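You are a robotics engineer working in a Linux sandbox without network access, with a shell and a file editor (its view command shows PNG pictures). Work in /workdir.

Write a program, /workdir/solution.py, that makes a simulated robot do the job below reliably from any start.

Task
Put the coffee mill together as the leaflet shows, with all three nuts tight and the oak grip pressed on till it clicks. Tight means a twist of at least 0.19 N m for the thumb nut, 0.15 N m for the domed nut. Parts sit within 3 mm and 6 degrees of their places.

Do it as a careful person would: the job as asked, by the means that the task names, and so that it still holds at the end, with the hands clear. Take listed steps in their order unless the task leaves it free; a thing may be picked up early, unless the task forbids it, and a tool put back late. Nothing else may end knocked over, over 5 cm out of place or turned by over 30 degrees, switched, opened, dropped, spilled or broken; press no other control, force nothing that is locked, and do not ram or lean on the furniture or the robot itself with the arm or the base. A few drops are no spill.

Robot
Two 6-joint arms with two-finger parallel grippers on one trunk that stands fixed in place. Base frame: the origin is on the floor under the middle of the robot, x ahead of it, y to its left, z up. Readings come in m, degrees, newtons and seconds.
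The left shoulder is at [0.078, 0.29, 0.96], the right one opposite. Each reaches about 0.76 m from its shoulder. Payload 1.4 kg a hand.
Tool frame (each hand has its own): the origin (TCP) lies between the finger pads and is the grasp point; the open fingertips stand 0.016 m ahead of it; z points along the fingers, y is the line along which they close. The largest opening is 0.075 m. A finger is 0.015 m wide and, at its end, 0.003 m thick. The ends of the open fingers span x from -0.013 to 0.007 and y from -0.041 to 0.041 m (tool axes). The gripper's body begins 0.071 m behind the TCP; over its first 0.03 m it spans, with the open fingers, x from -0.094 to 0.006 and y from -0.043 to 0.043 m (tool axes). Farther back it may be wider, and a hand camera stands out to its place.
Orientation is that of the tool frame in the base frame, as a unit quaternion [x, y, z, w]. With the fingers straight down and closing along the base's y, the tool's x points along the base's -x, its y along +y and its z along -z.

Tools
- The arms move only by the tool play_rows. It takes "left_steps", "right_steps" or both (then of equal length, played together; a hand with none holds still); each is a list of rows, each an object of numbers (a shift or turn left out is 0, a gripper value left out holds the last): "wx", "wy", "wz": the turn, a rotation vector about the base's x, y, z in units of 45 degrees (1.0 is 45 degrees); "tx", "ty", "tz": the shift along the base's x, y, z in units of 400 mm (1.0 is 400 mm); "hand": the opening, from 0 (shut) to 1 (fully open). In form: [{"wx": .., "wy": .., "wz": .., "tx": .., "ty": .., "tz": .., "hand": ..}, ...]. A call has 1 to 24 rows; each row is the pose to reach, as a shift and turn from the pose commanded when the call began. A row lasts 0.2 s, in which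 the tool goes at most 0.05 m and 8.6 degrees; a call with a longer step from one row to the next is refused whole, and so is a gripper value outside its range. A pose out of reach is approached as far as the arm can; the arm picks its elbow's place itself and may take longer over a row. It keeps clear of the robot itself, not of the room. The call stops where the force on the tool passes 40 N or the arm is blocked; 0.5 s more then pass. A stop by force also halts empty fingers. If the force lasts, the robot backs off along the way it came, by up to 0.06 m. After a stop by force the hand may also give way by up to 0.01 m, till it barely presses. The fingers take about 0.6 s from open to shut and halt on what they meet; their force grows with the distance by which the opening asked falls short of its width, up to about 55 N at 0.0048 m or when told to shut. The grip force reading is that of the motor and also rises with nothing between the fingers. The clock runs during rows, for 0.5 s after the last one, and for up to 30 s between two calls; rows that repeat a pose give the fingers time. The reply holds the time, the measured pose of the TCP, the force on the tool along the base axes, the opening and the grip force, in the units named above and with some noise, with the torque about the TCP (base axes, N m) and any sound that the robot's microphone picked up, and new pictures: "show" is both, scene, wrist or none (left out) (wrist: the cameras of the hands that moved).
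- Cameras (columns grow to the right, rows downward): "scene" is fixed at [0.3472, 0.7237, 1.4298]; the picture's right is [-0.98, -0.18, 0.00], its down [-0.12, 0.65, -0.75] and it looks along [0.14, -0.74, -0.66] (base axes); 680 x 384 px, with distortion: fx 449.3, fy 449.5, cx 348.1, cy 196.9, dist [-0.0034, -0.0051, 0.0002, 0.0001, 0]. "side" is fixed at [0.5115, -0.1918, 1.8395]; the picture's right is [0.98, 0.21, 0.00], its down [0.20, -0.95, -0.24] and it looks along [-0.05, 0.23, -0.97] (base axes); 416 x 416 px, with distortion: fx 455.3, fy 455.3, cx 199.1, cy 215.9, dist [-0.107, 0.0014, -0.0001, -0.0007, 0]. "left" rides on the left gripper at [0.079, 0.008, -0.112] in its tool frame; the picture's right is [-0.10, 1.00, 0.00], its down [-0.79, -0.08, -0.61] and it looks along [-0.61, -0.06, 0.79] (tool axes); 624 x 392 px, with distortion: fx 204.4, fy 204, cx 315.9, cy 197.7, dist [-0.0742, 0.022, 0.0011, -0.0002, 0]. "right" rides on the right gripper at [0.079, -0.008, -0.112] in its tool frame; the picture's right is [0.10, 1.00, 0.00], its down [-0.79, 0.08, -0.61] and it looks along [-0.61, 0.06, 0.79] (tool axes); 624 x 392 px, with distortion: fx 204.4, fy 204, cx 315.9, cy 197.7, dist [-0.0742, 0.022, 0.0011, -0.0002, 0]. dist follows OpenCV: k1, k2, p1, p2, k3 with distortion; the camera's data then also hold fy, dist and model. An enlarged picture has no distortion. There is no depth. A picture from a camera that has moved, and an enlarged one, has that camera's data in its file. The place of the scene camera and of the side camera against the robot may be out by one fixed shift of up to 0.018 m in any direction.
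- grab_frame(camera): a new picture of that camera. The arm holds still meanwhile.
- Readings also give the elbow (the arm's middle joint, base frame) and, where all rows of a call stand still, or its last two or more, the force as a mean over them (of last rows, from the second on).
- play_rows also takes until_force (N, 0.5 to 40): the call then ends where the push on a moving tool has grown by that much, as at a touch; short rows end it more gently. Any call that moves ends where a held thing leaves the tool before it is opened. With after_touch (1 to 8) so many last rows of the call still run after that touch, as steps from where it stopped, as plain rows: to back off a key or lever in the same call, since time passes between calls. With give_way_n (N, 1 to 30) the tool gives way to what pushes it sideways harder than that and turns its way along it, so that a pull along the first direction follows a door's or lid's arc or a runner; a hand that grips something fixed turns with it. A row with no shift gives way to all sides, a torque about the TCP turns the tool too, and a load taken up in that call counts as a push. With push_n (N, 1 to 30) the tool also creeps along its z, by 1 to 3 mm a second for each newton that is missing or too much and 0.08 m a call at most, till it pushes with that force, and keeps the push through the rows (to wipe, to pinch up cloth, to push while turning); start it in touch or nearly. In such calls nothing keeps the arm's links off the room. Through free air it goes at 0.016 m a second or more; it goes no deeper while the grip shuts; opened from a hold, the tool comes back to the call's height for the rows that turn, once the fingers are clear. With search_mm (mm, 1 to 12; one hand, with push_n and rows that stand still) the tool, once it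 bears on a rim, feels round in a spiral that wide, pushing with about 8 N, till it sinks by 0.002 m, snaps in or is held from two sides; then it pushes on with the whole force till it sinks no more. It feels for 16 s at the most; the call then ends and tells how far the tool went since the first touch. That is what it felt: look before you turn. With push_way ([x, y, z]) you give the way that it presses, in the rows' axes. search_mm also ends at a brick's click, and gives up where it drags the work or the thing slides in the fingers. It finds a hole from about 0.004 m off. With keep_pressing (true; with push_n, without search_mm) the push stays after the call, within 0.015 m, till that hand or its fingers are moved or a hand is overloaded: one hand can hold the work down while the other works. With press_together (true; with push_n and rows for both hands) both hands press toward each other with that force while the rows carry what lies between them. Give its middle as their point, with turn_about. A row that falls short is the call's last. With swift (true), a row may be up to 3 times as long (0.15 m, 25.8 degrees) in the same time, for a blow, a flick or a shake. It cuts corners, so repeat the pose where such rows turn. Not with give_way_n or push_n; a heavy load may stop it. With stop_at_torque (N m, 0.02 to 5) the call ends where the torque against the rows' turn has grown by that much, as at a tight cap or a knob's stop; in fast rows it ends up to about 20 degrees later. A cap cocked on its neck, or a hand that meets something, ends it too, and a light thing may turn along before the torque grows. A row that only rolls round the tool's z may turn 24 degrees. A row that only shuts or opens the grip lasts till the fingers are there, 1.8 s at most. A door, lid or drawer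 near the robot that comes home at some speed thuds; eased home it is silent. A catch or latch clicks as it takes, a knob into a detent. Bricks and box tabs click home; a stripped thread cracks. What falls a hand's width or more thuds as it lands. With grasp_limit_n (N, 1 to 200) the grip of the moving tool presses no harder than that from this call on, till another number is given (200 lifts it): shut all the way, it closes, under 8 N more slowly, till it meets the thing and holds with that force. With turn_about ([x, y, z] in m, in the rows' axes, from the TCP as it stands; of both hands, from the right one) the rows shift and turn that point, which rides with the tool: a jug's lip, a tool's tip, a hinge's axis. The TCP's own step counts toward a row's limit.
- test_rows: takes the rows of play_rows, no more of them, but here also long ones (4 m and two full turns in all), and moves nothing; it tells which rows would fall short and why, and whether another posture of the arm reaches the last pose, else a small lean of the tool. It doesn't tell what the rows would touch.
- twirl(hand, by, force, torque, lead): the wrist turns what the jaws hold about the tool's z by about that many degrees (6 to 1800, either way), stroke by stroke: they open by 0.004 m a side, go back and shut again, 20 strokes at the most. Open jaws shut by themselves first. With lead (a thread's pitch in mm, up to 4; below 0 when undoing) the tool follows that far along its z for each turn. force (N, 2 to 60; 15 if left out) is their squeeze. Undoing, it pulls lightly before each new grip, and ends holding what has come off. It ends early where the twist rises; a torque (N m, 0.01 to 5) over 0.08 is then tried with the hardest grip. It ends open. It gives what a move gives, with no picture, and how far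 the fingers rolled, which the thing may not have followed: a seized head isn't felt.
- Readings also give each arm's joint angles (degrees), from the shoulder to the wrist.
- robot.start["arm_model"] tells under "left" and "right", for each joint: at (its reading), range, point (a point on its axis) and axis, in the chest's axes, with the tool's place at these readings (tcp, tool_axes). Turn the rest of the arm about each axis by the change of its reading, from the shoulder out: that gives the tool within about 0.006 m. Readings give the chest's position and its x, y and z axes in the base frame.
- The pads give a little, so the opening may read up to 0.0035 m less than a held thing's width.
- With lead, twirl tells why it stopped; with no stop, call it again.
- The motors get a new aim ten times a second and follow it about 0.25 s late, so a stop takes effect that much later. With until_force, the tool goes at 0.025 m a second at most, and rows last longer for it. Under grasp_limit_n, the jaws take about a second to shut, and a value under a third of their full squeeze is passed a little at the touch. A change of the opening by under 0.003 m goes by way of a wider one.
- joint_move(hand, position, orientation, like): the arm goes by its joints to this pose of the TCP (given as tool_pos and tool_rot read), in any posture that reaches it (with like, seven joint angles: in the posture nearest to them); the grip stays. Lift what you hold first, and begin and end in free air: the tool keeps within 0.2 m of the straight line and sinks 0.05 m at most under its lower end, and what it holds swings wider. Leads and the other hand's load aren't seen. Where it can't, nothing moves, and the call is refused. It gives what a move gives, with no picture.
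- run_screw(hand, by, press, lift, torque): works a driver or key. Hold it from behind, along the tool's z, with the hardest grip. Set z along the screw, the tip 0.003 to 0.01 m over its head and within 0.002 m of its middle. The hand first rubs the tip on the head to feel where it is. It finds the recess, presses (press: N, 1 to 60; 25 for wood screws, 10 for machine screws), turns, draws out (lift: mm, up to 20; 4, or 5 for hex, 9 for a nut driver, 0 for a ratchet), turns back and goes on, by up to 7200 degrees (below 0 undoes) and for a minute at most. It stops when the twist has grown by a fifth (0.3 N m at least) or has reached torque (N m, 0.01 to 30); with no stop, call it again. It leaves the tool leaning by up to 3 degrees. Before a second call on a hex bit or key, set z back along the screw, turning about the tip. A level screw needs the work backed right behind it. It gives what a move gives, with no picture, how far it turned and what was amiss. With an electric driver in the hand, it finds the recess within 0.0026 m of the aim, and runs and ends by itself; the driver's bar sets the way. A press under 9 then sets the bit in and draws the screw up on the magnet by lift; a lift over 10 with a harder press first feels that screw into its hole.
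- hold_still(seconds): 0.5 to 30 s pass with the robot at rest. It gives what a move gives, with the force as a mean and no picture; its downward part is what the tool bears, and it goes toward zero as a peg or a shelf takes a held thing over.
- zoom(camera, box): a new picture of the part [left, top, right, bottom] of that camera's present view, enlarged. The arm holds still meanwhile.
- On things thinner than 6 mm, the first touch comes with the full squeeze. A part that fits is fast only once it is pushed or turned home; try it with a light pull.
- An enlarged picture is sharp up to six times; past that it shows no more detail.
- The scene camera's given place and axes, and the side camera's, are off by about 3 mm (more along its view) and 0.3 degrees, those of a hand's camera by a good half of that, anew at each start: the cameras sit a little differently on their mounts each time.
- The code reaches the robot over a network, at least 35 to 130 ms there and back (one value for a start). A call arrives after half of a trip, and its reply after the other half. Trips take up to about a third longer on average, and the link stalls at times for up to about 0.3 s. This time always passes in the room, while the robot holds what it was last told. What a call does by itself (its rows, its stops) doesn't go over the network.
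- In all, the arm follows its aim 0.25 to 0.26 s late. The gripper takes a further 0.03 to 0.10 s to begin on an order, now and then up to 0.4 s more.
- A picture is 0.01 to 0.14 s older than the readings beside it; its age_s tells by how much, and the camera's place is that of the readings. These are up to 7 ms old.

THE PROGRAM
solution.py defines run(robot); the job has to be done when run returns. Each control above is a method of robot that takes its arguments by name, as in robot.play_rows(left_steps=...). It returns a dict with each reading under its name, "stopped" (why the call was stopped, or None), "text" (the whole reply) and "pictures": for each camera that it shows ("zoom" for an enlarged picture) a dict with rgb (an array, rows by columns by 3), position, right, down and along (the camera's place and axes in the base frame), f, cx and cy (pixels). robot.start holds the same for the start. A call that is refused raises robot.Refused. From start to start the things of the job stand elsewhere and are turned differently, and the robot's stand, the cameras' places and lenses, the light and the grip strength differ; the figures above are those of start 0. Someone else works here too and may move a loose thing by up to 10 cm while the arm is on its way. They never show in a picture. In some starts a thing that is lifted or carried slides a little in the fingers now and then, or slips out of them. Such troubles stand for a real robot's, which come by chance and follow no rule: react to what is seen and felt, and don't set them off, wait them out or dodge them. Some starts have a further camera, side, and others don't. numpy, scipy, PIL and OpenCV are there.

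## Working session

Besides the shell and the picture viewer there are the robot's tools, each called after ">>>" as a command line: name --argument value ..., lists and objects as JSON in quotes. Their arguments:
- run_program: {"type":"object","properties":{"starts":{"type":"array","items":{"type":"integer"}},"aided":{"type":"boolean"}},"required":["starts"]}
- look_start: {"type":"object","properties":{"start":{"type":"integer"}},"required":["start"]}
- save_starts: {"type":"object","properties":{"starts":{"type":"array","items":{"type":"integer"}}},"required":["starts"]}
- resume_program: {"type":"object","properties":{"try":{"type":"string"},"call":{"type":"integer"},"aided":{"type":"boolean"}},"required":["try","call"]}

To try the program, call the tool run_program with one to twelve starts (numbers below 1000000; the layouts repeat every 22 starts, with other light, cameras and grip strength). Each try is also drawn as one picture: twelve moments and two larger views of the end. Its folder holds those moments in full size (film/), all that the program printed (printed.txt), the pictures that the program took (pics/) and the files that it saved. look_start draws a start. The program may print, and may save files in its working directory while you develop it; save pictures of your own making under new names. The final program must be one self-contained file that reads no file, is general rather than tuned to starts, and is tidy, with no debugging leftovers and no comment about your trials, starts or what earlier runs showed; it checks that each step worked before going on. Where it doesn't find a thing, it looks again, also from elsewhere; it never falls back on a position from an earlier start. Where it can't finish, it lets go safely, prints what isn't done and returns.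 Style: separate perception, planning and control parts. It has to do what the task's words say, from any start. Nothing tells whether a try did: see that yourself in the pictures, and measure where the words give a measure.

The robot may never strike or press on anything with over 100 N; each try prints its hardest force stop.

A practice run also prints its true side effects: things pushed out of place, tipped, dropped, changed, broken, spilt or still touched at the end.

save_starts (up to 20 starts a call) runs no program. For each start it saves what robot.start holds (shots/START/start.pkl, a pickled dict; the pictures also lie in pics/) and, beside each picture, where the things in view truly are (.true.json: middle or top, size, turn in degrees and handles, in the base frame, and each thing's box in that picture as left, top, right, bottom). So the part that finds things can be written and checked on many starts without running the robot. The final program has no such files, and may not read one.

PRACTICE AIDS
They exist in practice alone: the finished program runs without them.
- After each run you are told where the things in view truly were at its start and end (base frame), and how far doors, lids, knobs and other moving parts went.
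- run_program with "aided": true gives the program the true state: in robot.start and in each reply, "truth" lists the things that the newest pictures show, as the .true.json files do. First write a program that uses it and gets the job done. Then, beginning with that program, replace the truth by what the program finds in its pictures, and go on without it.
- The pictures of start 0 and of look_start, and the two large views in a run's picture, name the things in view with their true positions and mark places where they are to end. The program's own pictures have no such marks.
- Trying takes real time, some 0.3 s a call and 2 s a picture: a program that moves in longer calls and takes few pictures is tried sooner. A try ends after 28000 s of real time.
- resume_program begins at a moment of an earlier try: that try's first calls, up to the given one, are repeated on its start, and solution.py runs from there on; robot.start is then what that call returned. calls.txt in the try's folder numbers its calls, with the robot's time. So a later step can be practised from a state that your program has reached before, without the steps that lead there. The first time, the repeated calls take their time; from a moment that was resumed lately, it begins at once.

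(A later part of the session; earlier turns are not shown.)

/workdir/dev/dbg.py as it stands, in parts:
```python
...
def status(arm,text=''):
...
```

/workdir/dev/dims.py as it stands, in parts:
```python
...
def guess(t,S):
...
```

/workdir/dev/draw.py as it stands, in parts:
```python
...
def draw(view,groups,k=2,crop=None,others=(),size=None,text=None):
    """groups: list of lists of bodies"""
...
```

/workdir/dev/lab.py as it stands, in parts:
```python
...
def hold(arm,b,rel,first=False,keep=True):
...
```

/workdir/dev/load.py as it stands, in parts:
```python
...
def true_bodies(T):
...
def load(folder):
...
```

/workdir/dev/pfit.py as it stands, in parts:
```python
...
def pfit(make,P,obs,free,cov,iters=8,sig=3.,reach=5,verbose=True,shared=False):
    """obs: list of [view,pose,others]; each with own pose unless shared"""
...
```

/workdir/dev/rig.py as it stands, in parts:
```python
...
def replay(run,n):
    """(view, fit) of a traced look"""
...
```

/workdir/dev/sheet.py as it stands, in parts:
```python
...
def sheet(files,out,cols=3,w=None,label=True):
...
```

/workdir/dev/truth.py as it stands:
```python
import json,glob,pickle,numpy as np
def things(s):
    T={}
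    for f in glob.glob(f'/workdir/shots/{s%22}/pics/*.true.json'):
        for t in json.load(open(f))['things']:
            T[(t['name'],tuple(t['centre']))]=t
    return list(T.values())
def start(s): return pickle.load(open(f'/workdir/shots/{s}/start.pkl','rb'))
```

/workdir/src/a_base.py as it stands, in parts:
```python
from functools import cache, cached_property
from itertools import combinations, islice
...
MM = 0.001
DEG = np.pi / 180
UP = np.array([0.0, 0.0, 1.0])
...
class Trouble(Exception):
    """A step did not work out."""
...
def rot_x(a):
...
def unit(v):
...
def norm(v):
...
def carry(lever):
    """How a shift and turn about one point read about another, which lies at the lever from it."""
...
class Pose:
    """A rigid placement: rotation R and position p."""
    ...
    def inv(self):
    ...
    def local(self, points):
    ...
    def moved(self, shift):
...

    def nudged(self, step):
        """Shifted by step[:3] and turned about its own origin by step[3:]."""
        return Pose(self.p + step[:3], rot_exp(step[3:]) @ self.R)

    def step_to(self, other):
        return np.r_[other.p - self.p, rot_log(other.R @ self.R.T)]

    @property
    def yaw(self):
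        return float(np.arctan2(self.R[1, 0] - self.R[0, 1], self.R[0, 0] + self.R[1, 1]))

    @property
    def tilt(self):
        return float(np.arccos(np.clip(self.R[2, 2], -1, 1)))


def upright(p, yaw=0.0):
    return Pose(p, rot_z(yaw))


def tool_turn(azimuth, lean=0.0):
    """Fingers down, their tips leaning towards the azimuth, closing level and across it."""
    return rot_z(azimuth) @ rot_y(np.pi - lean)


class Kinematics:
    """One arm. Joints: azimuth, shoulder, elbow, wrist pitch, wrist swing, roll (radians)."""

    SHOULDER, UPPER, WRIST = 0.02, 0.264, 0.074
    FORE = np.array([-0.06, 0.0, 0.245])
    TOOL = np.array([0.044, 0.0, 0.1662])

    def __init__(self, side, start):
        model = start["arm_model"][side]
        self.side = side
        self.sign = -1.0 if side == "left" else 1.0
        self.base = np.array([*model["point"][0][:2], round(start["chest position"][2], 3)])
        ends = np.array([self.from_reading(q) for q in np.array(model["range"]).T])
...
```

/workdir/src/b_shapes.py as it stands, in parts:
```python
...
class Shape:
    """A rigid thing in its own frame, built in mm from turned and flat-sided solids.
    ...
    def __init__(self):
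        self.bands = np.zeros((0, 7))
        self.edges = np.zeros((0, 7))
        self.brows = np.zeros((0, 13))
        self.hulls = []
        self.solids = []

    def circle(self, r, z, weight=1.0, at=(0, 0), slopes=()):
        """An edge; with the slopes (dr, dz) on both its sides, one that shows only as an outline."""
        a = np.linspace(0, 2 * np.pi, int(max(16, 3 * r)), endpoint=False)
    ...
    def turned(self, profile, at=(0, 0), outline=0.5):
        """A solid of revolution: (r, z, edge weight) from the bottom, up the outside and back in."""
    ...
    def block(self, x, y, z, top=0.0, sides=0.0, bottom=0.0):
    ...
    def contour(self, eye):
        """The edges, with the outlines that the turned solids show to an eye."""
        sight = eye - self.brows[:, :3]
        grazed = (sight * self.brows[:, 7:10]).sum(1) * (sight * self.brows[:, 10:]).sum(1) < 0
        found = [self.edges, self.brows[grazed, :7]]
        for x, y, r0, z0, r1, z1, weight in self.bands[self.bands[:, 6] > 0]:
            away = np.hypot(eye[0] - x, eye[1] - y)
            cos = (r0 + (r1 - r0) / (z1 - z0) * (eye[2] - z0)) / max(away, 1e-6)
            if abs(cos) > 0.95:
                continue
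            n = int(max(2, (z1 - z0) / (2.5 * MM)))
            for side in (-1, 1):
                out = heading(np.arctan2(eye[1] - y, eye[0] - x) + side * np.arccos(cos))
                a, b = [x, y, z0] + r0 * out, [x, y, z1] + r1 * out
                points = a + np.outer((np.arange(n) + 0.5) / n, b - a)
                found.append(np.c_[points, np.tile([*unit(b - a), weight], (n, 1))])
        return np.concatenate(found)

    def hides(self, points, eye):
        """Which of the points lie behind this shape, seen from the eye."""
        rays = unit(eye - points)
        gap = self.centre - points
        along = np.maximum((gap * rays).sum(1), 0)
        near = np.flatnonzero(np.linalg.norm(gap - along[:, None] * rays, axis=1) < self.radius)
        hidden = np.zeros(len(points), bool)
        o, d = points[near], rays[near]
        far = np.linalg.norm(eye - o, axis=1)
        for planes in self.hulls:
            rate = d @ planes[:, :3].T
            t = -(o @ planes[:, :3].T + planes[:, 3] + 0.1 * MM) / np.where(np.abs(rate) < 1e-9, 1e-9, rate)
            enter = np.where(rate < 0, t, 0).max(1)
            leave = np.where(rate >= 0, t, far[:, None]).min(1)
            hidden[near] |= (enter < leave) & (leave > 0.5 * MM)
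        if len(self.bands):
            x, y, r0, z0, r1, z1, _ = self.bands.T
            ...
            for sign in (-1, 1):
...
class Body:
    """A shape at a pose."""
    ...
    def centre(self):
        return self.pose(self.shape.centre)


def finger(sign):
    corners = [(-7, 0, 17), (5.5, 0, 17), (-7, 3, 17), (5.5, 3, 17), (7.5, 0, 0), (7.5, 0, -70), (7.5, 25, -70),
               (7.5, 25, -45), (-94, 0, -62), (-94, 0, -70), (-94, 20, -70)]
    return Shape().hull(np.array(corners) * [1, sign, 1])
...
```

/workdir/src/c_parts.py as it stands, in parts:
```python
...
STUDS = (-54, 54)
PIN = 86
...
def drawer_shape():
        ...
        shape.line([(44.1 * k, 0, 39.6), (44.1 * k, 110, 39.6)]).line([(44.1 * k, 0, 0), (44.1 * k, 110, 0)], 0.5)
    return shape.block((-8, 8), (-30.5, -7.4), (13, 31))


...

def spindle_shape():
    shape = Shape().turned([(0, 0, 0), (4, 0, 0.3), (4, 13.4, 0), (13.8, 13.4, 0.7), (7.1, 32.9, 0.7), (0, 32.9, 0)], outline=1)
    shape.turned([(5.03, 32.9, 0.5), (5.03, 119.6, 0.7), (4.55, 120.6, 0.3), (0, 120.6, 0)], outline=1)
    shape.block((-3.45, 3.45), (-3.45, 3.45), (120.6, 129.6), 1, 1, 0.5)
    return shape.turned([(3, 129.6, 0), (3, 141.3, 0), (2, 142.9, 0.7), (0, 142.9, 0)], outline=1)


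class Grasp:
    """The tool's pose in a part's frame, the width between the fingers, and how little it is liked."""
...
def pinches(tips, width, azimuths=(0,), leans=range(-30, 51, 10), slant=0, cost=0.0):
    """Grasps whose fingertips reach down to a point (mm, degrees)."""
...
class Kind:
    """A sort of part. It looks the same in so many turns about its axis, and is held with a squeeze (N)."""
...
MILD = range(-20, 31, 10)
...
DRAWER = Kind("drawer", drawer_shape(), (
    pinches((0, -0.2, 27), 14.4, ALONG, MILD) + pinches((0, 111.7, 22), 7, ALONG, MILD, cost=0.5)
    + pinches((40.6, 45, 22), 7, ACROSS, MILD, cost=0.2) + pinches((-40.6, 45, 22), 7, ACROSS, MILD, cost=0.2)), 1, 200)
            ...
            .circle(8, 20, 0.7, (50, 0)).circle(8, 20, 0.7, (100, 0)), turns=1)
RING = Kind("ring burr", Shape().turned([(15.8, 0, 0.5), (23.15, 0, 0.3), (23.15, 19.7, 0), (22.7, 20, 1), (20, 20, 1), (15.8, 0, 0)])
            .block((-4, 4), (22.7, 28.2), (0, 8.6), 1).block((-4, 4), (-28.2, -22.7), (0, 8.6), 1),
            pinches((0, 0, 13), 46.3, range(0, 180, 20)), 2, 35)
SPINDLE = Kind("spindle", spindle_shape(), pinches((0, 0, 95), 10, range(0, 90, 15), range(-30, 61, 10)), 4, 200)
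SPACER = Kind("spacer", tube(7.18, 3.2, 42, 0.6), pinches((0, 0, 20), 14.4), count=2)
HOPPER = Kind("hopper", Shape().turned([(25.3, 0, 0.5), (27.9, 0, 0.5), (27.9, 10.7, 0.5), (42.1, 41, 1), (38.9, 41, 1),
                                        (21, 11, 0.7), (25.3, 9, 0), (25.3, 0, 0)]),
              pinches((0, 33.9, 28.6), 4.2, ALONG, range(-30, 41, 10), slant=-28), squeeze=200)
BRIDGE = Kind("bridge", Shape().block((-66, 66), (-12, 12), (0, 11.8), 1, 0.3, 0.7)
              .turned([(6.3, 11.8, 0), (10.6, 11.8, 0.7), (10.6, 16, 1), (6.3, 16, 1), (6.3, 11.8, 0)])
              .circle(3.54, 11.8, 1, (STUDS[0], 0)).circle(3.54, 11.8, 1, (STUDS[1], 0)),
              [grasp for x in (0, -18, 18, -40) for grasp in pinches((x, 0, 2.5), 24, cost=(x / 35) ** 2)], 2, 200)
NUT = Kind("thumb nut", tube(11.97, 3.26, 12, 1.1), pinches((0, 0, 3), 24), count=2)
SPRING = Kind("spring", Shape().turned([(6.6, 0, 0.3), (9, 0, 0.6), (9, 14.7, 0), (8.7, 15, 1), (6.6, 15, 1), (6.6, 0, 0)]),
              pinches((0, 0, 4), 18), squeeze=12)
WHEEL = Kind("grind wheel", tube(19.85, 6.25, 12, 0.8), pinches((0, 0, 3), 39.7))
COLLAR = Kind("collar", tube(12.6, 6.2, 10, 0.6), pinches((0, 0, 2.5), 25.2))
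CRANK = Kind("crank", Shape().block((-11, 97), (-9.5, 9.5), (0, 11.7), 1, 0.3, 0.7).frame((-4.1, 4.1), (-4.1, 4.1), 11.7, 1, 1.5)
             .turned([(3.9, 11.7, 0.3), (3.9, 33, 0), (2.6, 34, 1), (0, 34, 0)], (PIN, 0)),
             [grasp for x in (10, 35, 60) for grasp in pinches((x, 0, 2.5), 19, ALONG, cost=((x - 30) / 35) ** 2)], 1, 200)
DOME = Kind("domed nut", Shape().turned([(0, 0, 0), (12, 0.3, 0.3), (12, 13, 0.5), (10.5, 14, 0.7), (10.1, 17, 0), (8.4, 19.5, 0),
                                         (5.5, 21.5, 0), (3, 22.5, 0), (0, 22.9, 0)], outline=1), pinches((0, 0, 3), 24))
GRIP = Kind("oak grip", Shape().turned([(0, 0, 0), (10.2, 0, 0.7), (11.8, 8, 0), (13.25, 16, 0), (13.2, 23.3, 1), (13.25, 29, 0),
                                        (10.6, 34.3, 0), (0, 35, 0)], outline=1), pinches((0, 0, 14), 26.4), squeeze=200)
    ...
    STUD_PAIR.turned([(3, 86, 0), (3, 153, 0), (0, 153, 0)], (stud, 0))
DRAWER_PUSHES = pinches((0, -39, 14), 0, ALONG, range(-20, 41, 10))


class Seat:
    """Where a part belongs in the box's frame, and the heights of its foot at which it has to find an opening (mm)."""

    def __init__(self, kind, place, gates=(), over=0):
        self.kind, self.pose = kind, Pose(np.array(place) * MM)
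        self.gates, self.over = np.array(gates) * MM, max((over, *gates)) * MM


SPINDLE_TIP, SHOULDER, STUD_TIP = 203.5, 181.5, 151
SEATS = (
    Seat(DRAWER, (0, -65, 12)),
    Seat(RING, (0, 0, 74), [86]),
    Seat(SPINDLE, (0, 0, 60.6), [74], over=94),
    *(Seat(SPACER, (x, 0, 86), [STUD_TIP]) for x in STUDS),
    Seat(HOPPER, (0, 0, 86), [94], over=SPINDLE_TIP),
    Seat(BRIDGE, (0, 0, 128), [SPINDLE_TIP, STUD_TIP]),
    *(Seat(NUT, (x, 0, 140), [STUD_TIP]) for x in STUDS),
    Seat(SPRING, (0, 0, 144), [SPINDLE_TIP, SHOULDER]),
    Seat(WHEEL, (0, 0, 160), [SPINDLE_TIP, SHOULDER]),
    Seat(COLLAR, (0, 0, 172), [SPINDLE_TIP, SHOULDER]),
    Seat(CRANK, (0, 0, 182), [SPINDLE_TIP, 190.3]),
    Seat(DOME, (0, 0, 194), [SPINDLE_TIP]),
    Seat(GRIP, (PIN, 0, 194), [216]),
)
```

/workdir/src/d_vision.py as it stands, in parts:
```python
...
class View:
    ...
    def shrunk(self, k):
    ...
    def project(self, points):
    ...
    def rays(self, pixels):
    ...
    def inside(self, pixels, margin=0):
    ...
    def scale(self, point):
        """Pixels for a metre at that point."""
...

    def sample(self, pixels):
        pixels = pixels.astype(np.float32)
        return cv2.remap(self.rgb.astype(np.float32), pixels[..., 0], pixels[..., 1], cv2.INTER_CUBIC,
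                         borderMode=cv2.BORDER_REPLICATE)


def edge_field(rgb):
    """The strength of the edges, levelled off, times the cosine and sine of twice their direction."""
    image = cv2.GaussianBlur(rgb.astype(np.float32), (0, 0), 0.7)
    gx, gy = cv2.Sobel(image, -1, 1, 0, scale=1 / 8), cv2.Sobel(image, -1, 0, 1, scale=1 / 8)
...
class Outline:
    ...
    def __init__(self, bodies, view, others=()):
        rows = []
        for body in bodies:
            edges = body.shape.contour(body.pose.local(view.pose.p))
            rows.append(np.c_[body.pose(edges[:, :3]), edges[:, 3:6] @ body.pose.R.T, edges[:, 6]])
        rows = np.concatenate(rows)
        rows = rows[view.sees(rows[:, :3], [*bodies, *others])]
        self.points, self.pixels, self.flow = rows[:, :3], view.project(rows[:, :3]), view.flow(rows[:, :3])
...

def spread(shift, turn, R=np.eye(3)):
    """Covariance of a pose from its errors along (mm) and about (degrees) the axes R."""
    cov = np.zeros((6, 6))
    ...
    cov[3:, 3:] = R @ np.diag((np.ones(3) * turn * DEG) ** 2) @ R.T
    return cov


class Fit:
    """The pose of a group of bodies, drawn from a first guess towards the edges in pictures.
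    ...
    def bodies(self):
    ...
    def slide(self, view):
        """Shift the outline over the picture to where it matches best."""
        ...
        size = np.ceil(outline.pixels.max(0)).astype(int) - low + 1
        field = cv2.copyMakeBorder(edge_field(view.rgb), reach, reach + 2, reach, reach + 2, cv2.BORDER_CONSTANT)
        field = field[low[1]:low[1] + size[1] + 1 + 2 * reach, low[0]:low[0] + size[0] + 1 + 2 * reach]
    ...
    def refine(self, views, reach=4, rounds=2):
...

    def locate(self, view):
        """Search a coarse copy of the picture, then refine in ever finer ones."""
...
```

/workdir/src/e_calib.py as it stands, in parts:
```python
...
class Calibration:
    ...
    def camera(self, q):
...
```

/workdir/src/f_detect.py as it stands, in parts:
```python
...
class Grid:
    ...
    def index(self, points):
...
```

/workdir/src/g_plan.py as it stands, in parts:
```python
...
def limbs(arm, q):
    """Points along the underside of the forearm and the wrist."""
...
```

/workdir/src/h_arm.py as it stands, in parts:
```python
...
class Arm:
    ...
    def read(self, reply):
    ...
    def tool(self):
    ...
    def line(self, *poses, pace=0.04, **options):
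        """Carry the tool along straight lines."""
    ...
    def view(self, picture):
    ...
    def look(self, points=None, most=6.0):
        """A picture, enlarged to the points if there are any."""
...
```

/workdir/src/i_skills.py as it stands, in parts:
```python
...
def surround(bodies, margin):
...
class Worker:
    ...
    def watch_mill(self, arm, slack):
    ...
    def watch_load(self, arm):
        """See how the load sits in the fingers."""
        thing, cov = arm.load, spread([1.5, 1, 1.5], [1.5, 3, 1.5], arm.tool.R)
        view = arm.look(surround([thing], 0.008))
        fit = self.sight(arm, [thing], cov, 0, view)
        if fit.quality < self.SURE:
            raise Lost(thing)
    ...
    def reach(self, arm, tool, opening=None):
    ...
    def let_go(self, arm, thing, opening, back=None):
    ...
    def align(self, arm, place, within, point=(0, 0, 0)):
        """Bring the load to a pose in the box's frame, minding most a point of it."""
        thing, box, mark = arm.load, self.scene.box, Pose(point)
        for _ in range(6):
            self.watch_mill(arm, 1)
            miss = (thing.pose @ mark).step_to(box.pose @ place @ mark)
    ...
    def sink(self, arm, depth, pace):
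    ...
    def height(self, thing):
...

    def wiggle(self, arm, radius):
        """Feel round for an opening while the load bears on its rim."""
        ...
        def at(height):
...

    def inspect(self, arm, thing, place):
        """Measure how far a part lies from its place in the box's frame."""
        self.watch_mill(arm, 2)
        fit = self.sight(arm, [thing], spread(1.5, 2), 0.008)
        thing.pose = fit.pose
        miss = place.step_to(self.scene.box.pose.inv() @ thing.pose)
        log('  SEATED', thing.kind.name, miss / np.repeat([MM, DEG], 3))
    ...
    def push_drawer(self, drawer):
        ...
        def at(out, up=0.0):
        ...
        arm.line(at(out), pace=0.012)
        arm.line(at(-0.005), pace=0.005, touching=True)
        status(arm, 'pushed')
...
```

View /workdir/dev/v.png

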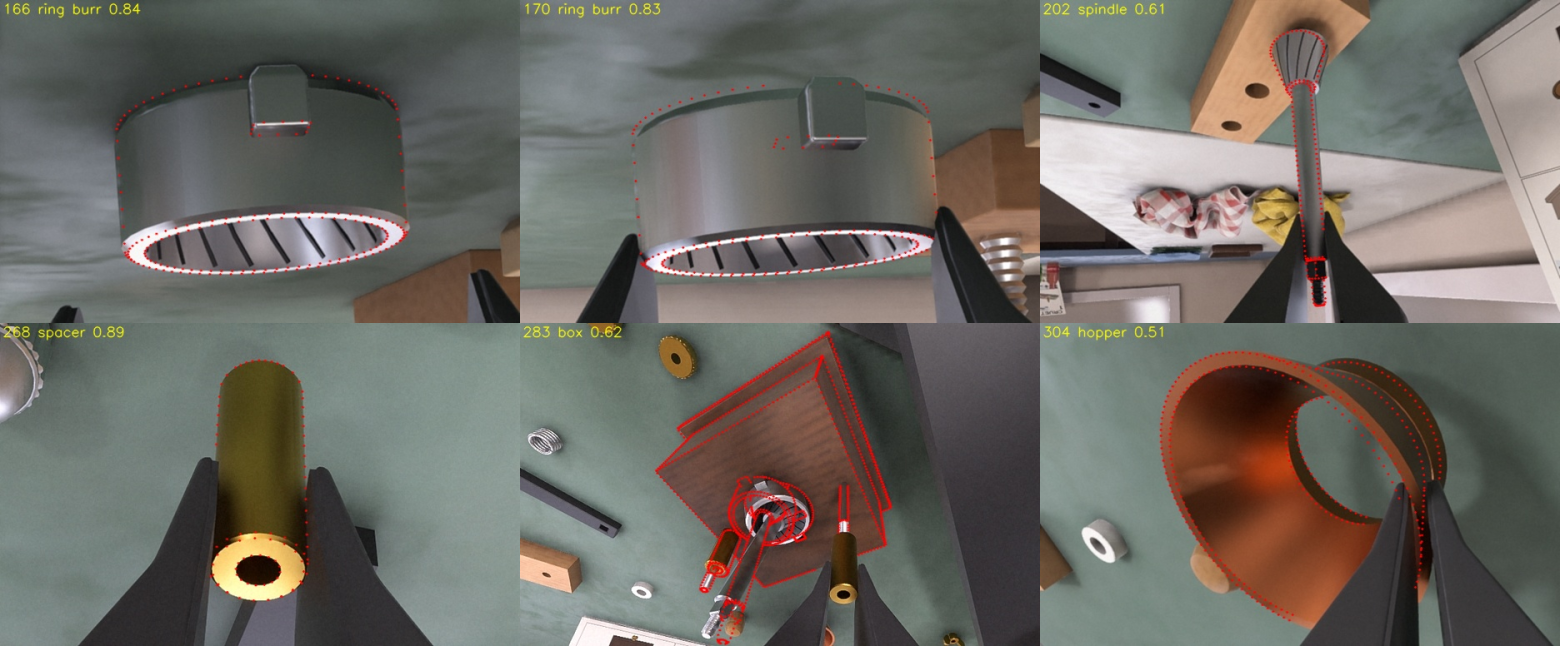

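```bash
cd /workdir; python - <<'E'
p='src/d_vision.py';s=open(p).read()
a=s.index("    def locate(self, view):")
s=s[:a]+'''    @property
    def merit(self):
        gone = self.guess.step_to(self.pose)
        return self.quality - 0.004 * gone @ np.linalg.solve(self.prior, gone)

    def starts(self, scale):
        """Turns away from the guess that the prior allows and that would lead to other edges."""
        radius = self.bodies[0].shape.radius
        sizes, axes = np.linalg.eigh(self.prior[3:, 3:])
        steps = [np.zeros(6)]
        for size, axis in zip(np.sqrt(sizes), axes.T):
            count = min(int(size * radius * scale / 1.5), 4)
            steps += [np.r_[0, 0, 0, axis * size * 2 * k / max(count, 1.3)] for k in range(-count, count + 1) if k]
        return steps

    def locate(self, view):
        """Search a coarse copy of the picture, then refine in ever finer ones. Returns the best fit."""
        first = self.bodies[0]
        k = int(np.clip(first.shape.radius * view.scale(first.centre) / 35, 1, 4))
        levels = [view.shrunk(level) for level in sorted({k, max(k // 2, 1), 1}, reverse=True)]
        fits = []
        for step in self.starts(levels[0].scale(first.centre)):
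            fit = copy(self)
            fit.pose = self.pose.nudged(step).moved(-np.cross(step[3:], first.centre - self.pose.p))
            fit.slide(levels[0])
            for level in levels:
                fit.refine([level])
            fits.append(fit)
        return max(fits, key=lambda fit: fit.merit)
'''
s=s.replace('''        field = cv2.copyMakeBorder(edge_field(view.rgb),''','''        field = cv2.copyMakeBorder(view.field,''')
s=s.replace('''    def sample(self, pixels):
        pixels = pixels.astype(np.float32)
        return cv2.remap(self.rgb.astype(np.float32), pixels[..., 0], pixels[..., 1], cv2.INTER_CUBIC,
                         borderMode=cv2.BORDER_REPLICATE)
''','''    def sample(self, pixels):
        pixels = pixels.astype(np.float32)
        return cv2.remap(self.rgb.astype(np.float32), pixels[..., 0], pixels[..., 1], cv2.INTER_CUBIC,
                         borderMode=cv2.BORDER_REPLICATE)

    @cached_property
    def field(self):
        return edge_field(self.rgb)
''')
open(p,'w').write(s)
p='src/a_base.py';s=open(p).read()
s=s.replace("from functools","from copy import copy\nfrom functools")
open(p,'w').write(s)
E
cat > dev/m12.py <<'E'
from rig import *
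from load import *
from pfit import pfit
builtins.log=lambda *a:None
def ring(p):
    s=Shape().turned([(p['hb'],0,.5),(p['rb'],0,.3),(p['r'],p['zb'],.4),(p['r'],p['zt'],.5),(p['rt'],20,1),(p['h'],20,1),(p['hb'],0,0)])
    w,l,z=p['w'],p['l'],p['z1']
    for k in(-1,1):
        s.block((-w,w),(22.7*k,l*k),(p['z0'],z)).line([(-w,22.8*k,z),(-w,l*k,z),(w,l*k,z),(w,22.8*k,z)],1,1)
        for x in(-w,w): s.line([(x,l*k,p['z0']),(x,l*k,z)],1,1).line([(x,22.8*k,p['z0']),(x,22.8*k,z)],.7,1)
    return s
def hopper(p): return Shape().turned([(p['hb'],0,.5),(p['r0'],0,.5),(p['r0'],p['z1'],.5),(p['r'],41,1),(p['h'],41,1),(p['h1'],p['z2'],.7),(p['hb'],p['z2']-2,0),(p['hb'],0,0)])
def spindle(p):
    s=Shape().turned([(0,0,0),(4,0,.3),(4,p['z0'],0),(p['r0'],p['z0'],.7),(p['r1'],p['z1'],.7),(0,p['z1'],0)],outline=1)
    s.turned([(p['r'],p['z1'],.5),(p['r'],p['z2']-1,.7),(p['r']-.5,p['z2'],.3),(0,p['z2'],0)],outline=1)
    s.block((-p['s'],p['s']),(-p['s'],p['s']),(p['z2'],p['z3']),1,1,.5)
    return s.turned([(3,p['z3'],0),(3,p['z']-1.6,0),(2,p['z'],.7),(0,p['z'],0)],outline=1)
J=dict(ring=(ring,dict(hb=15.8,rb=21,r=23.15,zb=2.3,zt=19.3,rt=22.4,h=20,w=4,l=28.2,z1=8.6,z0=2),['r'],(164,166,170,173,193),spread(2,[1,1,8])),
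hopper=(hopper,dict(hb=25.3,r0=27.9,z1=10.7,r=42.1,h=38.9,h1=21,z2=11),['r'],(296,298,304,306),spread(3,5)),
spindle=(spindle,dict(z0=13.4,r0=13.8,r1=7.1,z1=32.9,r=5.03,z2=120.6,s=3.45,z3=129.6,z=142.9),['z0','z'],(195,197,202,204,227),spread(3,[3,3,8])))
ims=[]
for name,(make,P,fixed,ns,cov) in J.items():
    obs=[]
    for n in ns:
        v,f=replay('022',n)[0];t=time.time();g=Fit([Body(make(P),f.guess)],cov,f.others).locate(v);obs.append([v,g.pose,f.others]);print(n,'%.2f %.2f  %.2fs'%(f.quality,g.quality,time.time()-t),f.guess.step_to(g.pose)/np.repeat([MM,DEG],3))
    for r in range(2): P=pfit(make,P,obs,[k for k in P if k not in fixed],spread(2,1),iters=6,reach=7,verbose=r==1)
    ims+=[draw(o[0],[[Body(make(P),o[1])]],2,20,others=o[2],size=(520,460)) for o in obs[1:4:2]]
sheet(ims,'/workdir/dev/v.png',3)
E
python dev/m12.py | sed 's/([0-9.]*)//g'
```

```text
164 0.85 0.70  0.33s [ 2.73 -1.11 -2.51  0.   -0.1  -0.08]
166 0.84 0.70  0.33s [ 0.13 -0.61 -0.38  0.05 -0.04 -0.08]
170 0.83 0.72  0.33s [-0.02  1.71 -0.43  0.32  0.06 -9.59]
173 0.76 0.70  0.36s [-0.19  1.57  0.18 -0.23  0.09 -9.51]
193 0.49 0.59  0.35s [ -0.03  -0.33   0.86   2.24   0.88 -10.79]
Q [0.85 0.86 0.86 0.78 0.83]
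hb=15.81 rb=20.24 zb=2.43 zt=19.03 rt=22.21 h=19.64 w=3.82 l=28.50 z1=9.23 z0=2.01
296 0.82 0.82  0.47s [ 0.55  2.78  0.32 -0.18  0.14  0.  ]
298 0.82 0.82  0.54s [ 0.72  0.28 -0.34  0.09 -0.11  0.  ]
304 0.51 0.83  0.57s [-1.53  0.43  0.58 -1.82 -2.86 -0.01]
306 0.56 0.89  0.52s [-1.77  2.95  1.96 -1.26  0.91  0.01]
Q [0.83 0.83 0.85 0.91]
hb=26.11 r0=27.92 z1=10.68 h=38.88 h1=21.00 z2=11.15
195 0.75 0.79  0.36s [  7.61  -3.65  -1.62   0.47   1.93 -14.3 ]
197 0.69 0.75  0.42s [  1.51   2.82  -3.4    1.31   6.38 -12.76]
202 0.61 0.63  0.40s [-4.65  0.26  1.3   0.36  2.92 -0.03]
204 0.52 0.54  0.41s [-0.88  3.71  0.85  2.91  1.35 -0.59]
227 0.61 0.62  0.42s [-6.64  2.09 -3.86  4.14  4.41 -6.19]
Q [0.78 0.77 0.64 0.56 0.64]
r0=13.59 r1=7.23 z1=32.76 r=5.07 z2=120.77 s=3.40 z3=129.90
```

View /workdir/dev/v.png

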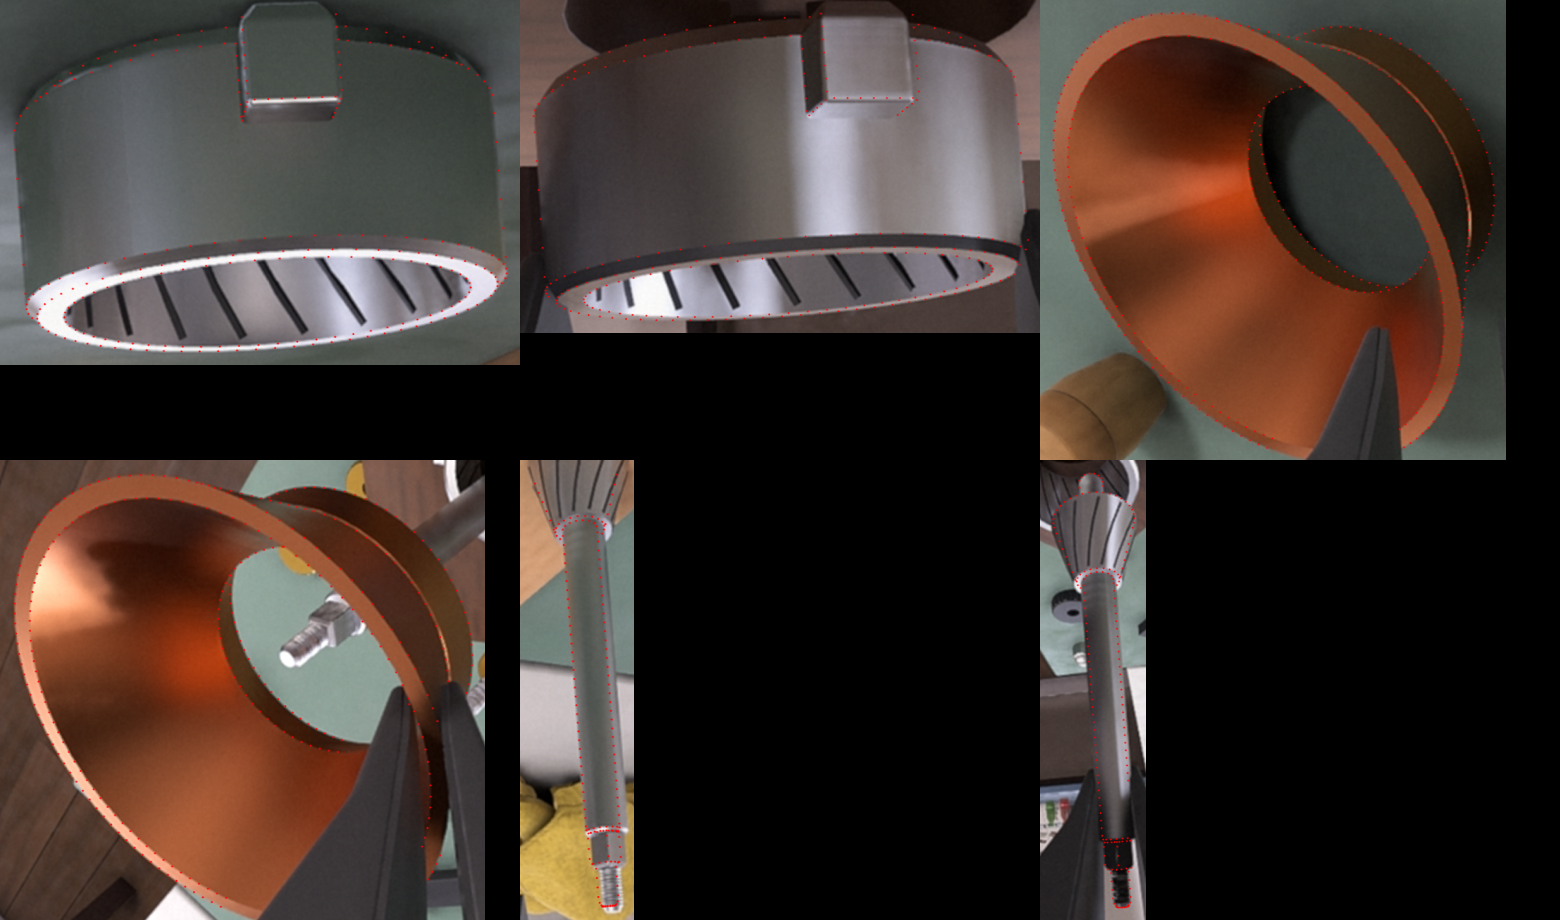

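```bash
cd /workdir; sed '/^J=dict/,$d' dev/m12.py > dev/m13.py; cat >> dev/m13.py <<'E'
def spindle(p):
    s=Shape().turned([(0,0,0),(p['rp']-1,0,.3),(p['rp'],1,0),(p['rp'],p['z0'],0),(p['r0'],p['z0'],.7),(p['r1'],p['z1'],.7),(0,p['z1'],0)],outline=1)
    s.turned([(p['r'],p['z1'],.5),(p['r'],p['z2']-.5,.5),(p['r']-.5,p['z2'],.5),(0,p['z2'],0)],outline=1)
    s.block((-p['s'],p['s']),(-p['s'],p['s']),(p['z2'],p['z3']),1,1,.5)
    return s.turned([(p['rt'],p['z3'],0),(p['rt'],p['z']-1.2,0),(2,p['z'],.7),(0,p['z'],0)],outline=1)
P=dict(rp=4,z0=13.4,r0=14,r1=7.8,z1=32.9,r=6,z2=120.6,s=3.7,z3=129.6,z=142.9,rt=3);obs=[];ims=[]
for n in(195,197,202,204,227):
    v,f=replay('022',n)[0];g=Fit([Body(spindle(P),f.guess)],spread(3,[1,1,8]),f.others).locate(v);obs.append([v,g.pose,f.others]);print(n,'%.2f %.2f'%(f.quality,g.quality),f.guess.step_to(g.pose)/np.repeat([MM,DEG],3))
for r in range(2): P=pfit(spindle,P,obs,[k for k in P if k not in('z0','z')],spread(2,1),iters=6,reach=5,verbose=r==1)
for o in(obs[1],obs[3]):
    im=draw(o[0],[[Body(spindle(P),o[1])]],4,30,others=o[2]);ims.append(np.rot90(im))
sheet(ims,'/workdir/dev/v.png',1)
for f in RUNS[1:]:
    A,T,D=load(f);B=true_bodies(T);A.level([b for b in B if b.pose.tilt<.1 and b.pose.p[2]<.742],[])
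    d=[b for b in B if b.kind is SPINDLE][0];obs=[];rack=Body(RACK.shape,upright([*d.pose.p[:2],TABLE],d.pose.yaw))
    for _,_,views in A.shots:
        for v in views[1:]:
            if v.inside(v.project(d.pose(d.shape.corners)),2).all():
                g=Fit([Body(spindle(P),d.pose)],spread([3,3,.3],[.3,.3,.3]),[rack]).locate(v)
                if g.quality>.6: obs.append([v,g.pose,[rack]])
    if obs: pfit(spindle,dict(P),obs,list(P),spread([1,1,.3],.3),iters=6,reach=3)
E
python dev/m13.py | sed 's/([0-9.]*)//g'
```

```text
195 0.75 0.83 [ 7.14 -2.42 -0.3   0.1   0.25 -2.19]
197 0.69 0.85 [ 2.15  3.78 -0.15 -0.22 -0.74  0.44]
202 0.61 0.80 [-3.07  1.52  0.83  0.67  1.52  0.15]
204 0.52 0.76 [-0.48  2.95  0.78  2.22  0.96  1.13]
227 0.61 0.71 [-3.74  1.81 -2.86  1.48  0.76 -5.03]
Q [0.86 0.87 0.85 0.81 0.77]
rp=4.26 r0=14.16 r1=8.09 z1=33.31 r=6.04 z2=120.72 s=3.39 z3=130.14 rt=2.88
Q [0.92 0.81 0.84 0.84]
rp=4.26 z0=13.34 r0=14.16 r1=8.06 z1=33.36 r=6.03 z2=121.07 s=3.42 z3=129.70 z=143.01 rt=3.12
Q [0.64 0.72 0.75 0.79 0.8  0.68]
rp=4.26 z0=14.02 r0=14.35 r1=7.99 z1=33.55 r=5.95 z2=120.41 s=3.41 z3=130.05 z=142.89 rt=2.64
Q [0.9  0.93 0.92 0.87 0.86 0.9  0.84 0.86 0.91]
rp=4.26 z0=13.97 r0=14.55 r1=8.08 z1=33.37 r=5.91 z2=120.80 s=3.26 z3=130.16 z=142.79 rt=3.12
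```

View /workdir/dev/v.png

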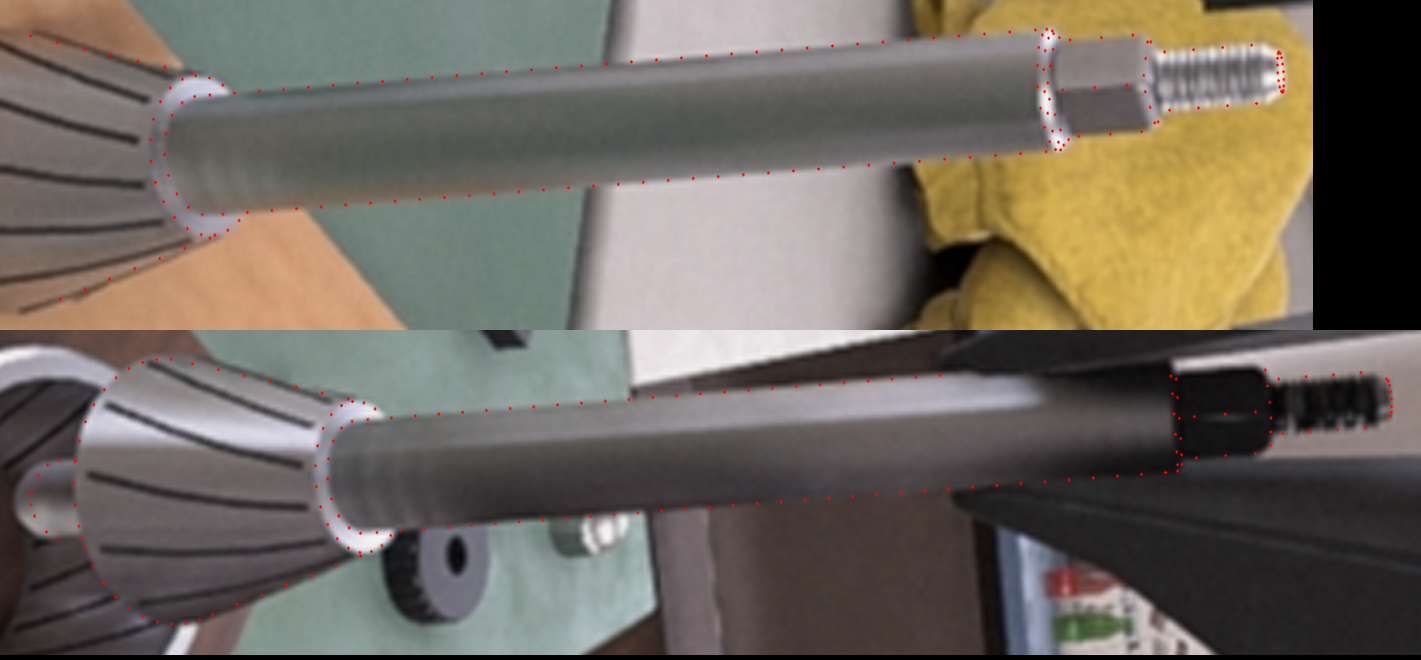

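```bash
cd /workdir; python - <<'E'
p='src/b_shapes.py';s=open(p).read()
s=s.replace("""        self.solids = []

""","""        self.solids = []
        self.limbs = []

""",1)
s=s.replace('''    @cached_property
    def corners(self):''','''    def attach(self, shape, pose):
        self.limbs.append((shape, pose))
        self.solids += [pose(solid) for solid in shape.solids]
        return self

    @cached_property
    def corners(self):''')
s=s.replace("""        found = [self.edges, self.brows[grazed, :7]]
""","""        found = [self.edges, self.brows[grazed, :7]]
        found += [Body(shape, pose).contour(eye) for shape, pose in self.limbs]
""")
s=s.replace("""        o, d = points[near], rays[near]
""","""        if not len(near):
            return hidden
        o, d = points[near], rays[near]
        for shape, pose in self.limbs:
            hidden[near] |= shape.hides(pose.local(o), pose.local(eye))
""")
s=s.replace('''        return self.pose(self.shape.centre)
''','''        return self.pose(self.shape.centre)

    def contour(self, eye):
        edges = self.shape.contour(self.pose.local(eye))
        return np.c_[self.pose(edges[:, :3]), edges[:, 3:6] @ self.pose.R.T, edges[:, 6]]
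''')
open(p,'w').write(s)

p='src/d_vision.py';s=open(p).read()
s=s.replace('''        rows = []
        for body in bodies:
            edges = body.shape.contour(body.pose.local(view.pose.p))
            rows.append(np.c_[body.pose(edges[:, :3]), edges[:, 3:6] @ body.pose.R.T, edges[:, 6]])
        rows = np.concatenate(rows)
''','''        rows = np.concatenate([body.contour(view.pose.p) for body in bodies])
''')
s=s.replace('''            steps += [np.r_[0, 0, 0, axis * size * 2 * k / max(count, 1.3)] for k in range(-count, count + 1) if k]
''','''            steps += [self.prior[:, 3:] @ axis / size * 2 * k / max(count, 1.3) for k in range(-count, count + 1) if k]
''')
s=s.replace("fit.pose = self.pose.nudged(step).moved(-np.cross(step[3:], first.centre - self.pose.p))","fit.pose = self.pose.nudged(step)")
s=s.replace('''def spread(shift, turn, R=np.eye(3)):
    """Covariance of a pose from its errors along (mm) and about (degrees) the axes R."""''','''def spread(shift, turn, R=np.eye(3), lever=(0, 0, 0)):
    """Covariance of a pose from its errors along (mm) and about (degrees) axes R, from which it lies at the lever."""''')
s=s.replace('''R.T
    return cov
''','''R.T
    return carry(lever) @ cov @ carry(lever).T
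''')
open(p,'w').write(s)

p='src/c_parts.py';s=open(p).read()
s=s.replace("    return shape.block((-8, 8), (-30.5, -7.4), (13, 31))\n",
"""    knob = Shape().turned([(0, 0, 0), (3.7, 0, 0), (3.7, 8, 0)], outline=1)
    knob.turned([(0, 8, 0), (8, 8, 1), (8, 18, 0.7), (6, 21, 0.7), (0, 21, 0)], outline=1)
    return shape.attach(knob, Pose(np.array([0, -7.4, 22]) * MM, rot_x(np.pi / 2)))


def ring_shape():
    shape = Shape().turned([(15.8, 0, 0.5), (20.3, 0, 0.3), (23.1, 2.4, 0.4), (23.1, 19, 0.5), (22.2, 20, 1), (19.6, 20, 1), (15.8, 0, 0)])
    for k in (-1, 1):
        shape.block((-3.85, 3.85), (22.7 * k, 28.4 * k), (2, 9.2))
        shape.line([(-3.85, 22.8 * k, 9.2), (-3.85, 28.4 * k, 9.2), (3.85, 28.4 * k, 9.2), (3.85, 22.8 * k, 9.2)], 1, 1)
        for x in (-3.85, 3.85):
            shape.line([(x, 28.4 * k, 2), (x, 28.4 * k, 9.2)], 1, 1).line([(x, 22.8 * k, 2), (x, 22.8 * k, 9.2)], 0.7, 1)
    return shape
""")
a=s.index("def spindle_shape");b=s.index("class Grasp")
s=s[:a]+'''def spindle_shape():
    shape = Shape().turned([(0, 0, 0), (3.5, 0, 0), (4.2, 1, 0), (4.2, 13.6, 0), (14.25, 13.6, 0.7), (8.05, 33.4, 0.7), (0, 33.4, 0)], outline=1)
    shape.turned([(6, 33.4, 0.5), (6, 120.3, 0.5), (5.5, 120.8, 0.5), (0, 120.8, 0)], outline=1)
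    shape.block((-3.4, 3.4), (-3.4, 3.4), (120.8, 130), 1, 1, 0.5)
    return shape.turned([(3, 130, 0), (3, 141.7, 0), (2, 142.9, 0.7), (0, 142.9, 0)], outline=1)


'''+s[b:]
a=s.index('RING = Kind(');b=s.index('SPINDLE = Kind')
s=s[:a]+'RING = Kind("ring burr", ring_shape(), pinches((0, 0, 11), 46.2, range(0, 180, 20), MILD), 2, 35)\n'+s[b:]
s=s.replace("pinches((0, 0, 95), 10, range","pinches((0, 0, 95), 12, range")
s=s.replace("[(25.3, 0, 0.5), (27.9, 0, 0.5)","[(26.1, 0, 0.5), (27.9, 0, 0.5)").replace("(21, 11, 0.7), (25.3, 9, 0), (25.3, 0, 0)]","(21, 11.1, 0.7), (26.1, 9, 0), (26.1, 0, 0)]")
s=s.replace("DRAWER_PUSHES = pinches((0, -39, 14)","DRAWER_PUSHES = pinches((0, -36, 14)")
a=s.index("class Seat:")
s=s[:a]+'''class Seat:
    """Where a part belongs in the box's frame (mm).

    Its foot comes down from over everything, finds an opening at each gate, and comes to rest."""

    def __init__(self, kind, place, gates=(), over=0, rest=None, play=0.6):
        self.kind, self.pose = kind, Pose(np.array(place) * MM)
        self.gates, self.over = np.array(gates) * MM, max((over, *gates)) * MM
        self.rest, self.play = (rest or place[2]) * MM, play * MM


SPINDLE_TIP, SHOULDER, STUD_TIP = 203.5, 181.5, 151
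SEATS = (
    Seat(DRAWER, (0, -65, 12)),
    Seat(RING, (0, 0, 74), [86], play=0.8),
    Seat(SPINDLE, (0, 0, 60.6), [74], over=94),
    *(Seat(SPACER, (x, 0, 86), [STUD_TIP]) for x in STUDS),
    Seat(HOPPER, (0, 0, 86), [94], over=SPINDLE_TIP, play=1.2),
    Seat(BRIDGE, (0, 0, 128), [SHOULDER, STUD_TIP], over=SPINDLE_TIP),
    *(Seat(NUT, (x, 0, 140), [STUD_TIP], rest=146) for x in STUDS),
    Seat(SPRING, (0, 0, 144), [SHOULDER], over=SPINDLE_TIP),
    Seat(WHEEL, (0, 0, 160), [SHOULDER], over=SPINDLE_TIP),
    Seat(COLLAR, (0, 0, 172), [SHOULDER], over=SPINDLE_TIP),
    Seat(CRANK, (0, 0, 182), [SPINDLE_TIP, 190.6]),
    Seat(DOME, (0, 0, 194), [SPINDLE_TIP], rest=199),
    Seat(GRIP, (PIN, 0, 194), [216], rest=200),
)
'''
open(p,'w').write(s)

p='src/i_skills.py';s=open(p).read()
s=s.replace("""        thing, cov = arm.load, spread([1.5, 1, 1.5], [1.5, 3, 1.5], arm.tool.R)
        view = arm.look(surround([thing], 0.008))
        fit = self.sight(arm, [thing], cov, 0, view)
""","""        thing = arm.load
        cov = spread([1.5, 1, 1.5], [1.5, 3, 1.5], arm.tool.R, thing.pose.p - arm.tool.p)
        if thing.kind in (RING, SPINDLE):
            cov += spread(0, [0, 0, 8], thing.pose.R)
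        fit = self.sight(arm, [thing], cov, 0.008)
""")
s=s.replace("        for _ in range(6):\n            self.watch_mill(arm, 1)","        for _ in range(4):\n            self.watch_mill(arm, 1)")
a=s.index("    def wiggle(");b=s.index("    def inspect(")
s=s[:a]+'''    def thread(self, arm, place, gate, seat):
        """Pass the load's foot through an opening. A touch on its rim tells how far off the camera's depth is."""
        thing, box = arm.load, self.scene.box
        offsets = [np.zeros(3)]
        for offset in offsets:
            above = Pose([*place.p[:2], gate + 0.003] + offset, place.R)
            arm.line(box.pose @ above @ arm.hold.inv(), pace=0.006)
            self.align(arm, above, seat.play)
            self.sink(arm, self.height(thing) - max(gate - 0.008, seat.rest - 0.003), 0.002)
            short = self.height(thing) - gate
            status(arm, f'gate {short / MM:.1f} at {(box.pose.local(thing.pose.p) - place.p)[:2] / MM}')
            if short < -min(4.5 * MM, 0.55 * (gate - seat.rest)):
                return
            if len(offsets) == 1:
                sight = box.pose.R.T @ unit(thing.pose.p - arm.calibration.camera(arm.q).p)
                along = unit(sight * [1, 1, 0])
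                guess = along * np.clip(-short * norm(sight[:2]) / max(-sight[2], 0.5), -2 * MM, 2 * MM)
                offsets += [guess + 1.3 * MM * (a * along + b * np.cross(UP, along)) + short * UP
                            for a, b in ((0, 0), (-1, 0), (1, 0), (0, 1), (0, -1), (-2, 0), (2, 0))]
            arm.line(arm.tool.moved(0.004 * UP), pace=0.004)
            self.watch_load(arm)
        raise Trouble(f"the {thing.kind.name} does not go in")

    def insert(self, move, seat):
        """Thread the load through its gates and leave it where it comes to rest."""
        arm, thing, box = move.arm, move.thing, self.scene.box
        place = box.pose.inv() @ move.end
        over = Pose([*place.p[:2], seat.over + 0.014], place.R)
        self.reach(arm, box.pose @ over @ arm.hold.inv())
        self.watch_load(arm)
        self.watch_mill(arm, 3)
        arm.line(box.pose @ over.moved(-0.006 * UP) @ arm.hold.inv(), pace=0.004)
        if seat.over > seat.gates[0]:
            self.align(arm, over.moved(-0.006 * UP), 1.5 * MM)
        for gate in seat.gates:
            self.thread(arm, place, gate, seat)
        self.sink(arm, box.pose.local((arm.wanted @ arm.hold).p)[2] - seat.rest + 0.003, 0.005)
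        status(arm, f'home {(self.height(thing) - seat.rest) / MM:.1f}')
        self.let_go(arm, thing, move.grasp.width + 8 * MM)
        thing.pose = box.pose @ Pose([*place.p[:2], seat.rest], place.R)
        miss = self.inspect(arm, thing, place)
        if norm(miss[:2]) > 3 * MM or abs(miss[2] + seat.rest - place.p[2]) > 4 * MM:
            raise Trouble(f"the {thing.kind.name} is not in its place")

'''+s[b:]
s=s.replace("""        self.watch_mill(arm, 2)
        fit = self.sight(arm, [thing], spread(1.5, 2), 0.008)
        thing.pose = fit.pose
""","""        box, before = self.scene.box, self.scene.box.pose.inv() @ thing.pose
        self.watch_mill(arm, 2)
        thing.pose = box.pose @ before
        cov = spread([0.5, 6, 0.5], 0.5, box.pose.R) if thing.kind is DRAWER else spread([0.7, 0.7, 2], [1, 1, 3], box.pose.R)
        fit = self.sight(arm, [thing], cov, 0.008)
        thing.pose = fit.pose
""")
s=s.replace("arm.line(at(-0.005), pace=0.005, touching=True)","arm.line(at(-0.014), pace=0.005, touching=True)")
open(p,'w').write(s)
E
cat > dev/m14.py <<'E'
from rig import *
from load import *
from pfit import pfit
builtins.log=lambda *a:None
def drawer(p):
    s=Shape();s.edges=DRAWER.shape.edges;s.hulls=DRAWER.shape.hulls;s.solids=list(DRAWER.shape.solids[:-2])
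    knob = Shape().turned([(0, 0, 0), (p['rs'], 0, 0), (p['rs'], p['a'], 0)], outline=1)
    knob.turned([(0, p['a'], 0), (p['r'], p['a'], 1), (p['r'], p['b'], 0.7), (p['r2'], p['c'], 0.7), (0, p['c'], 0)], outline=1)
    return s.attach(knob, Pose(np.array([0, -7.4, p['z']]) * MM, rot_x(np.pi / 2)))
P=dict(rs=3.7,a=8,r=8,b=18,r2=6,c=21,z=22);obs=[]
for n in(86,88,135,137,143,155):
    v,f=replay('022',n)[0];obs.append([v,f.pose,f.others])
for r in range(3): P=pfit(drawer,P,obs,list(P),spread(.3,.2),iters=6,reach=12-3*r,verbose=r==2)
ims=[draw(o[0],[[Body(drawer(P),o[1])]],2,20,others=o[2],size=(520,460)) for o in obs[0::5]]
v,f=replay('022',162)[0];g=Fit([Body(drawer(P),f.guess)],spread([.5,6,.5],.5,f.guess.R),f.others).locate(v);print(g.quality,f.guess.local(g.pose.p)/MM)
sheet(ims+[draw(v,[g.bodies],2,20,others=f.others,size=(520,460))],'/workdir/dev/v.png',3)
E
python dev/m14.py | sed 's/([0-9.]*)//g'
```

```text
Traceback (most recent call last):
  File "/workdir/dev/m14.py", line 13, in <module>
    for r in range(3): P=pfit(drawer,P,obs,list(P),spread(.3,.2),iters=6,reach=12-3*r,verbose=r==2)
                         ~~~~^^^^^^^^^^^^^^^^^^^^^^^^^^^^^^^^^^^^^^^^^^^^^^^^^^^^^^^^^^^^^^^^^^^^^^
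  File "/workdir/dev/pfit.py", line 11, in pfit
    b=[Body(S,T)];o=Outline(b,v,oth)
                    ~~~~~~~^^^^^^^^^
  File "/workdir/src/d_vision.py", line 103, in __init__
    rows = rows[view.sees(rows[:, :3], [*bodies, *others])]
                ~~~~~~~~~^^^^^^^^^^^^^^^^^^^^^^^^^^^^^^^^^
  File "/workdir/src/d_vision.py", line 66, in sees
    seen[seen] = ~body.shape.hides(body.pose.local(points[seen]), body.pose.local(self.pose.p))
                  ~~~~~~~~~~~~~~~~^^^^^^^^^^^^^^^^^^^^^^^^^^^^^^^^^^^^^^^^^^^^^^^^^^^^^^^^^^^^^
  File "/workdir/src/b_shapes.py", line 135, in hides
    for shape, pose in self.limbs:
                       ^^^^^^^^^^
AttributeError: 'Shape' object has no attribute 'limbs'
```

```bash
cd /workdir; sed -i "s/^IDS=/REG['chest']=CHEST.shape;Shape.limbs=()\nIDS=/" dev/rig.py; python dev/m14.py | sed 's/([0-9.]*)//g'
```

```text
Q [0.72 0.71 0.81 0.81 0.82 0.72]
rs=3.73 a=7.49 r=8.41 b=18.65 r2=4.84 c=21.51 z=21.52
0.5208117999208285 [ -0.53 -11.36   0.49]
```

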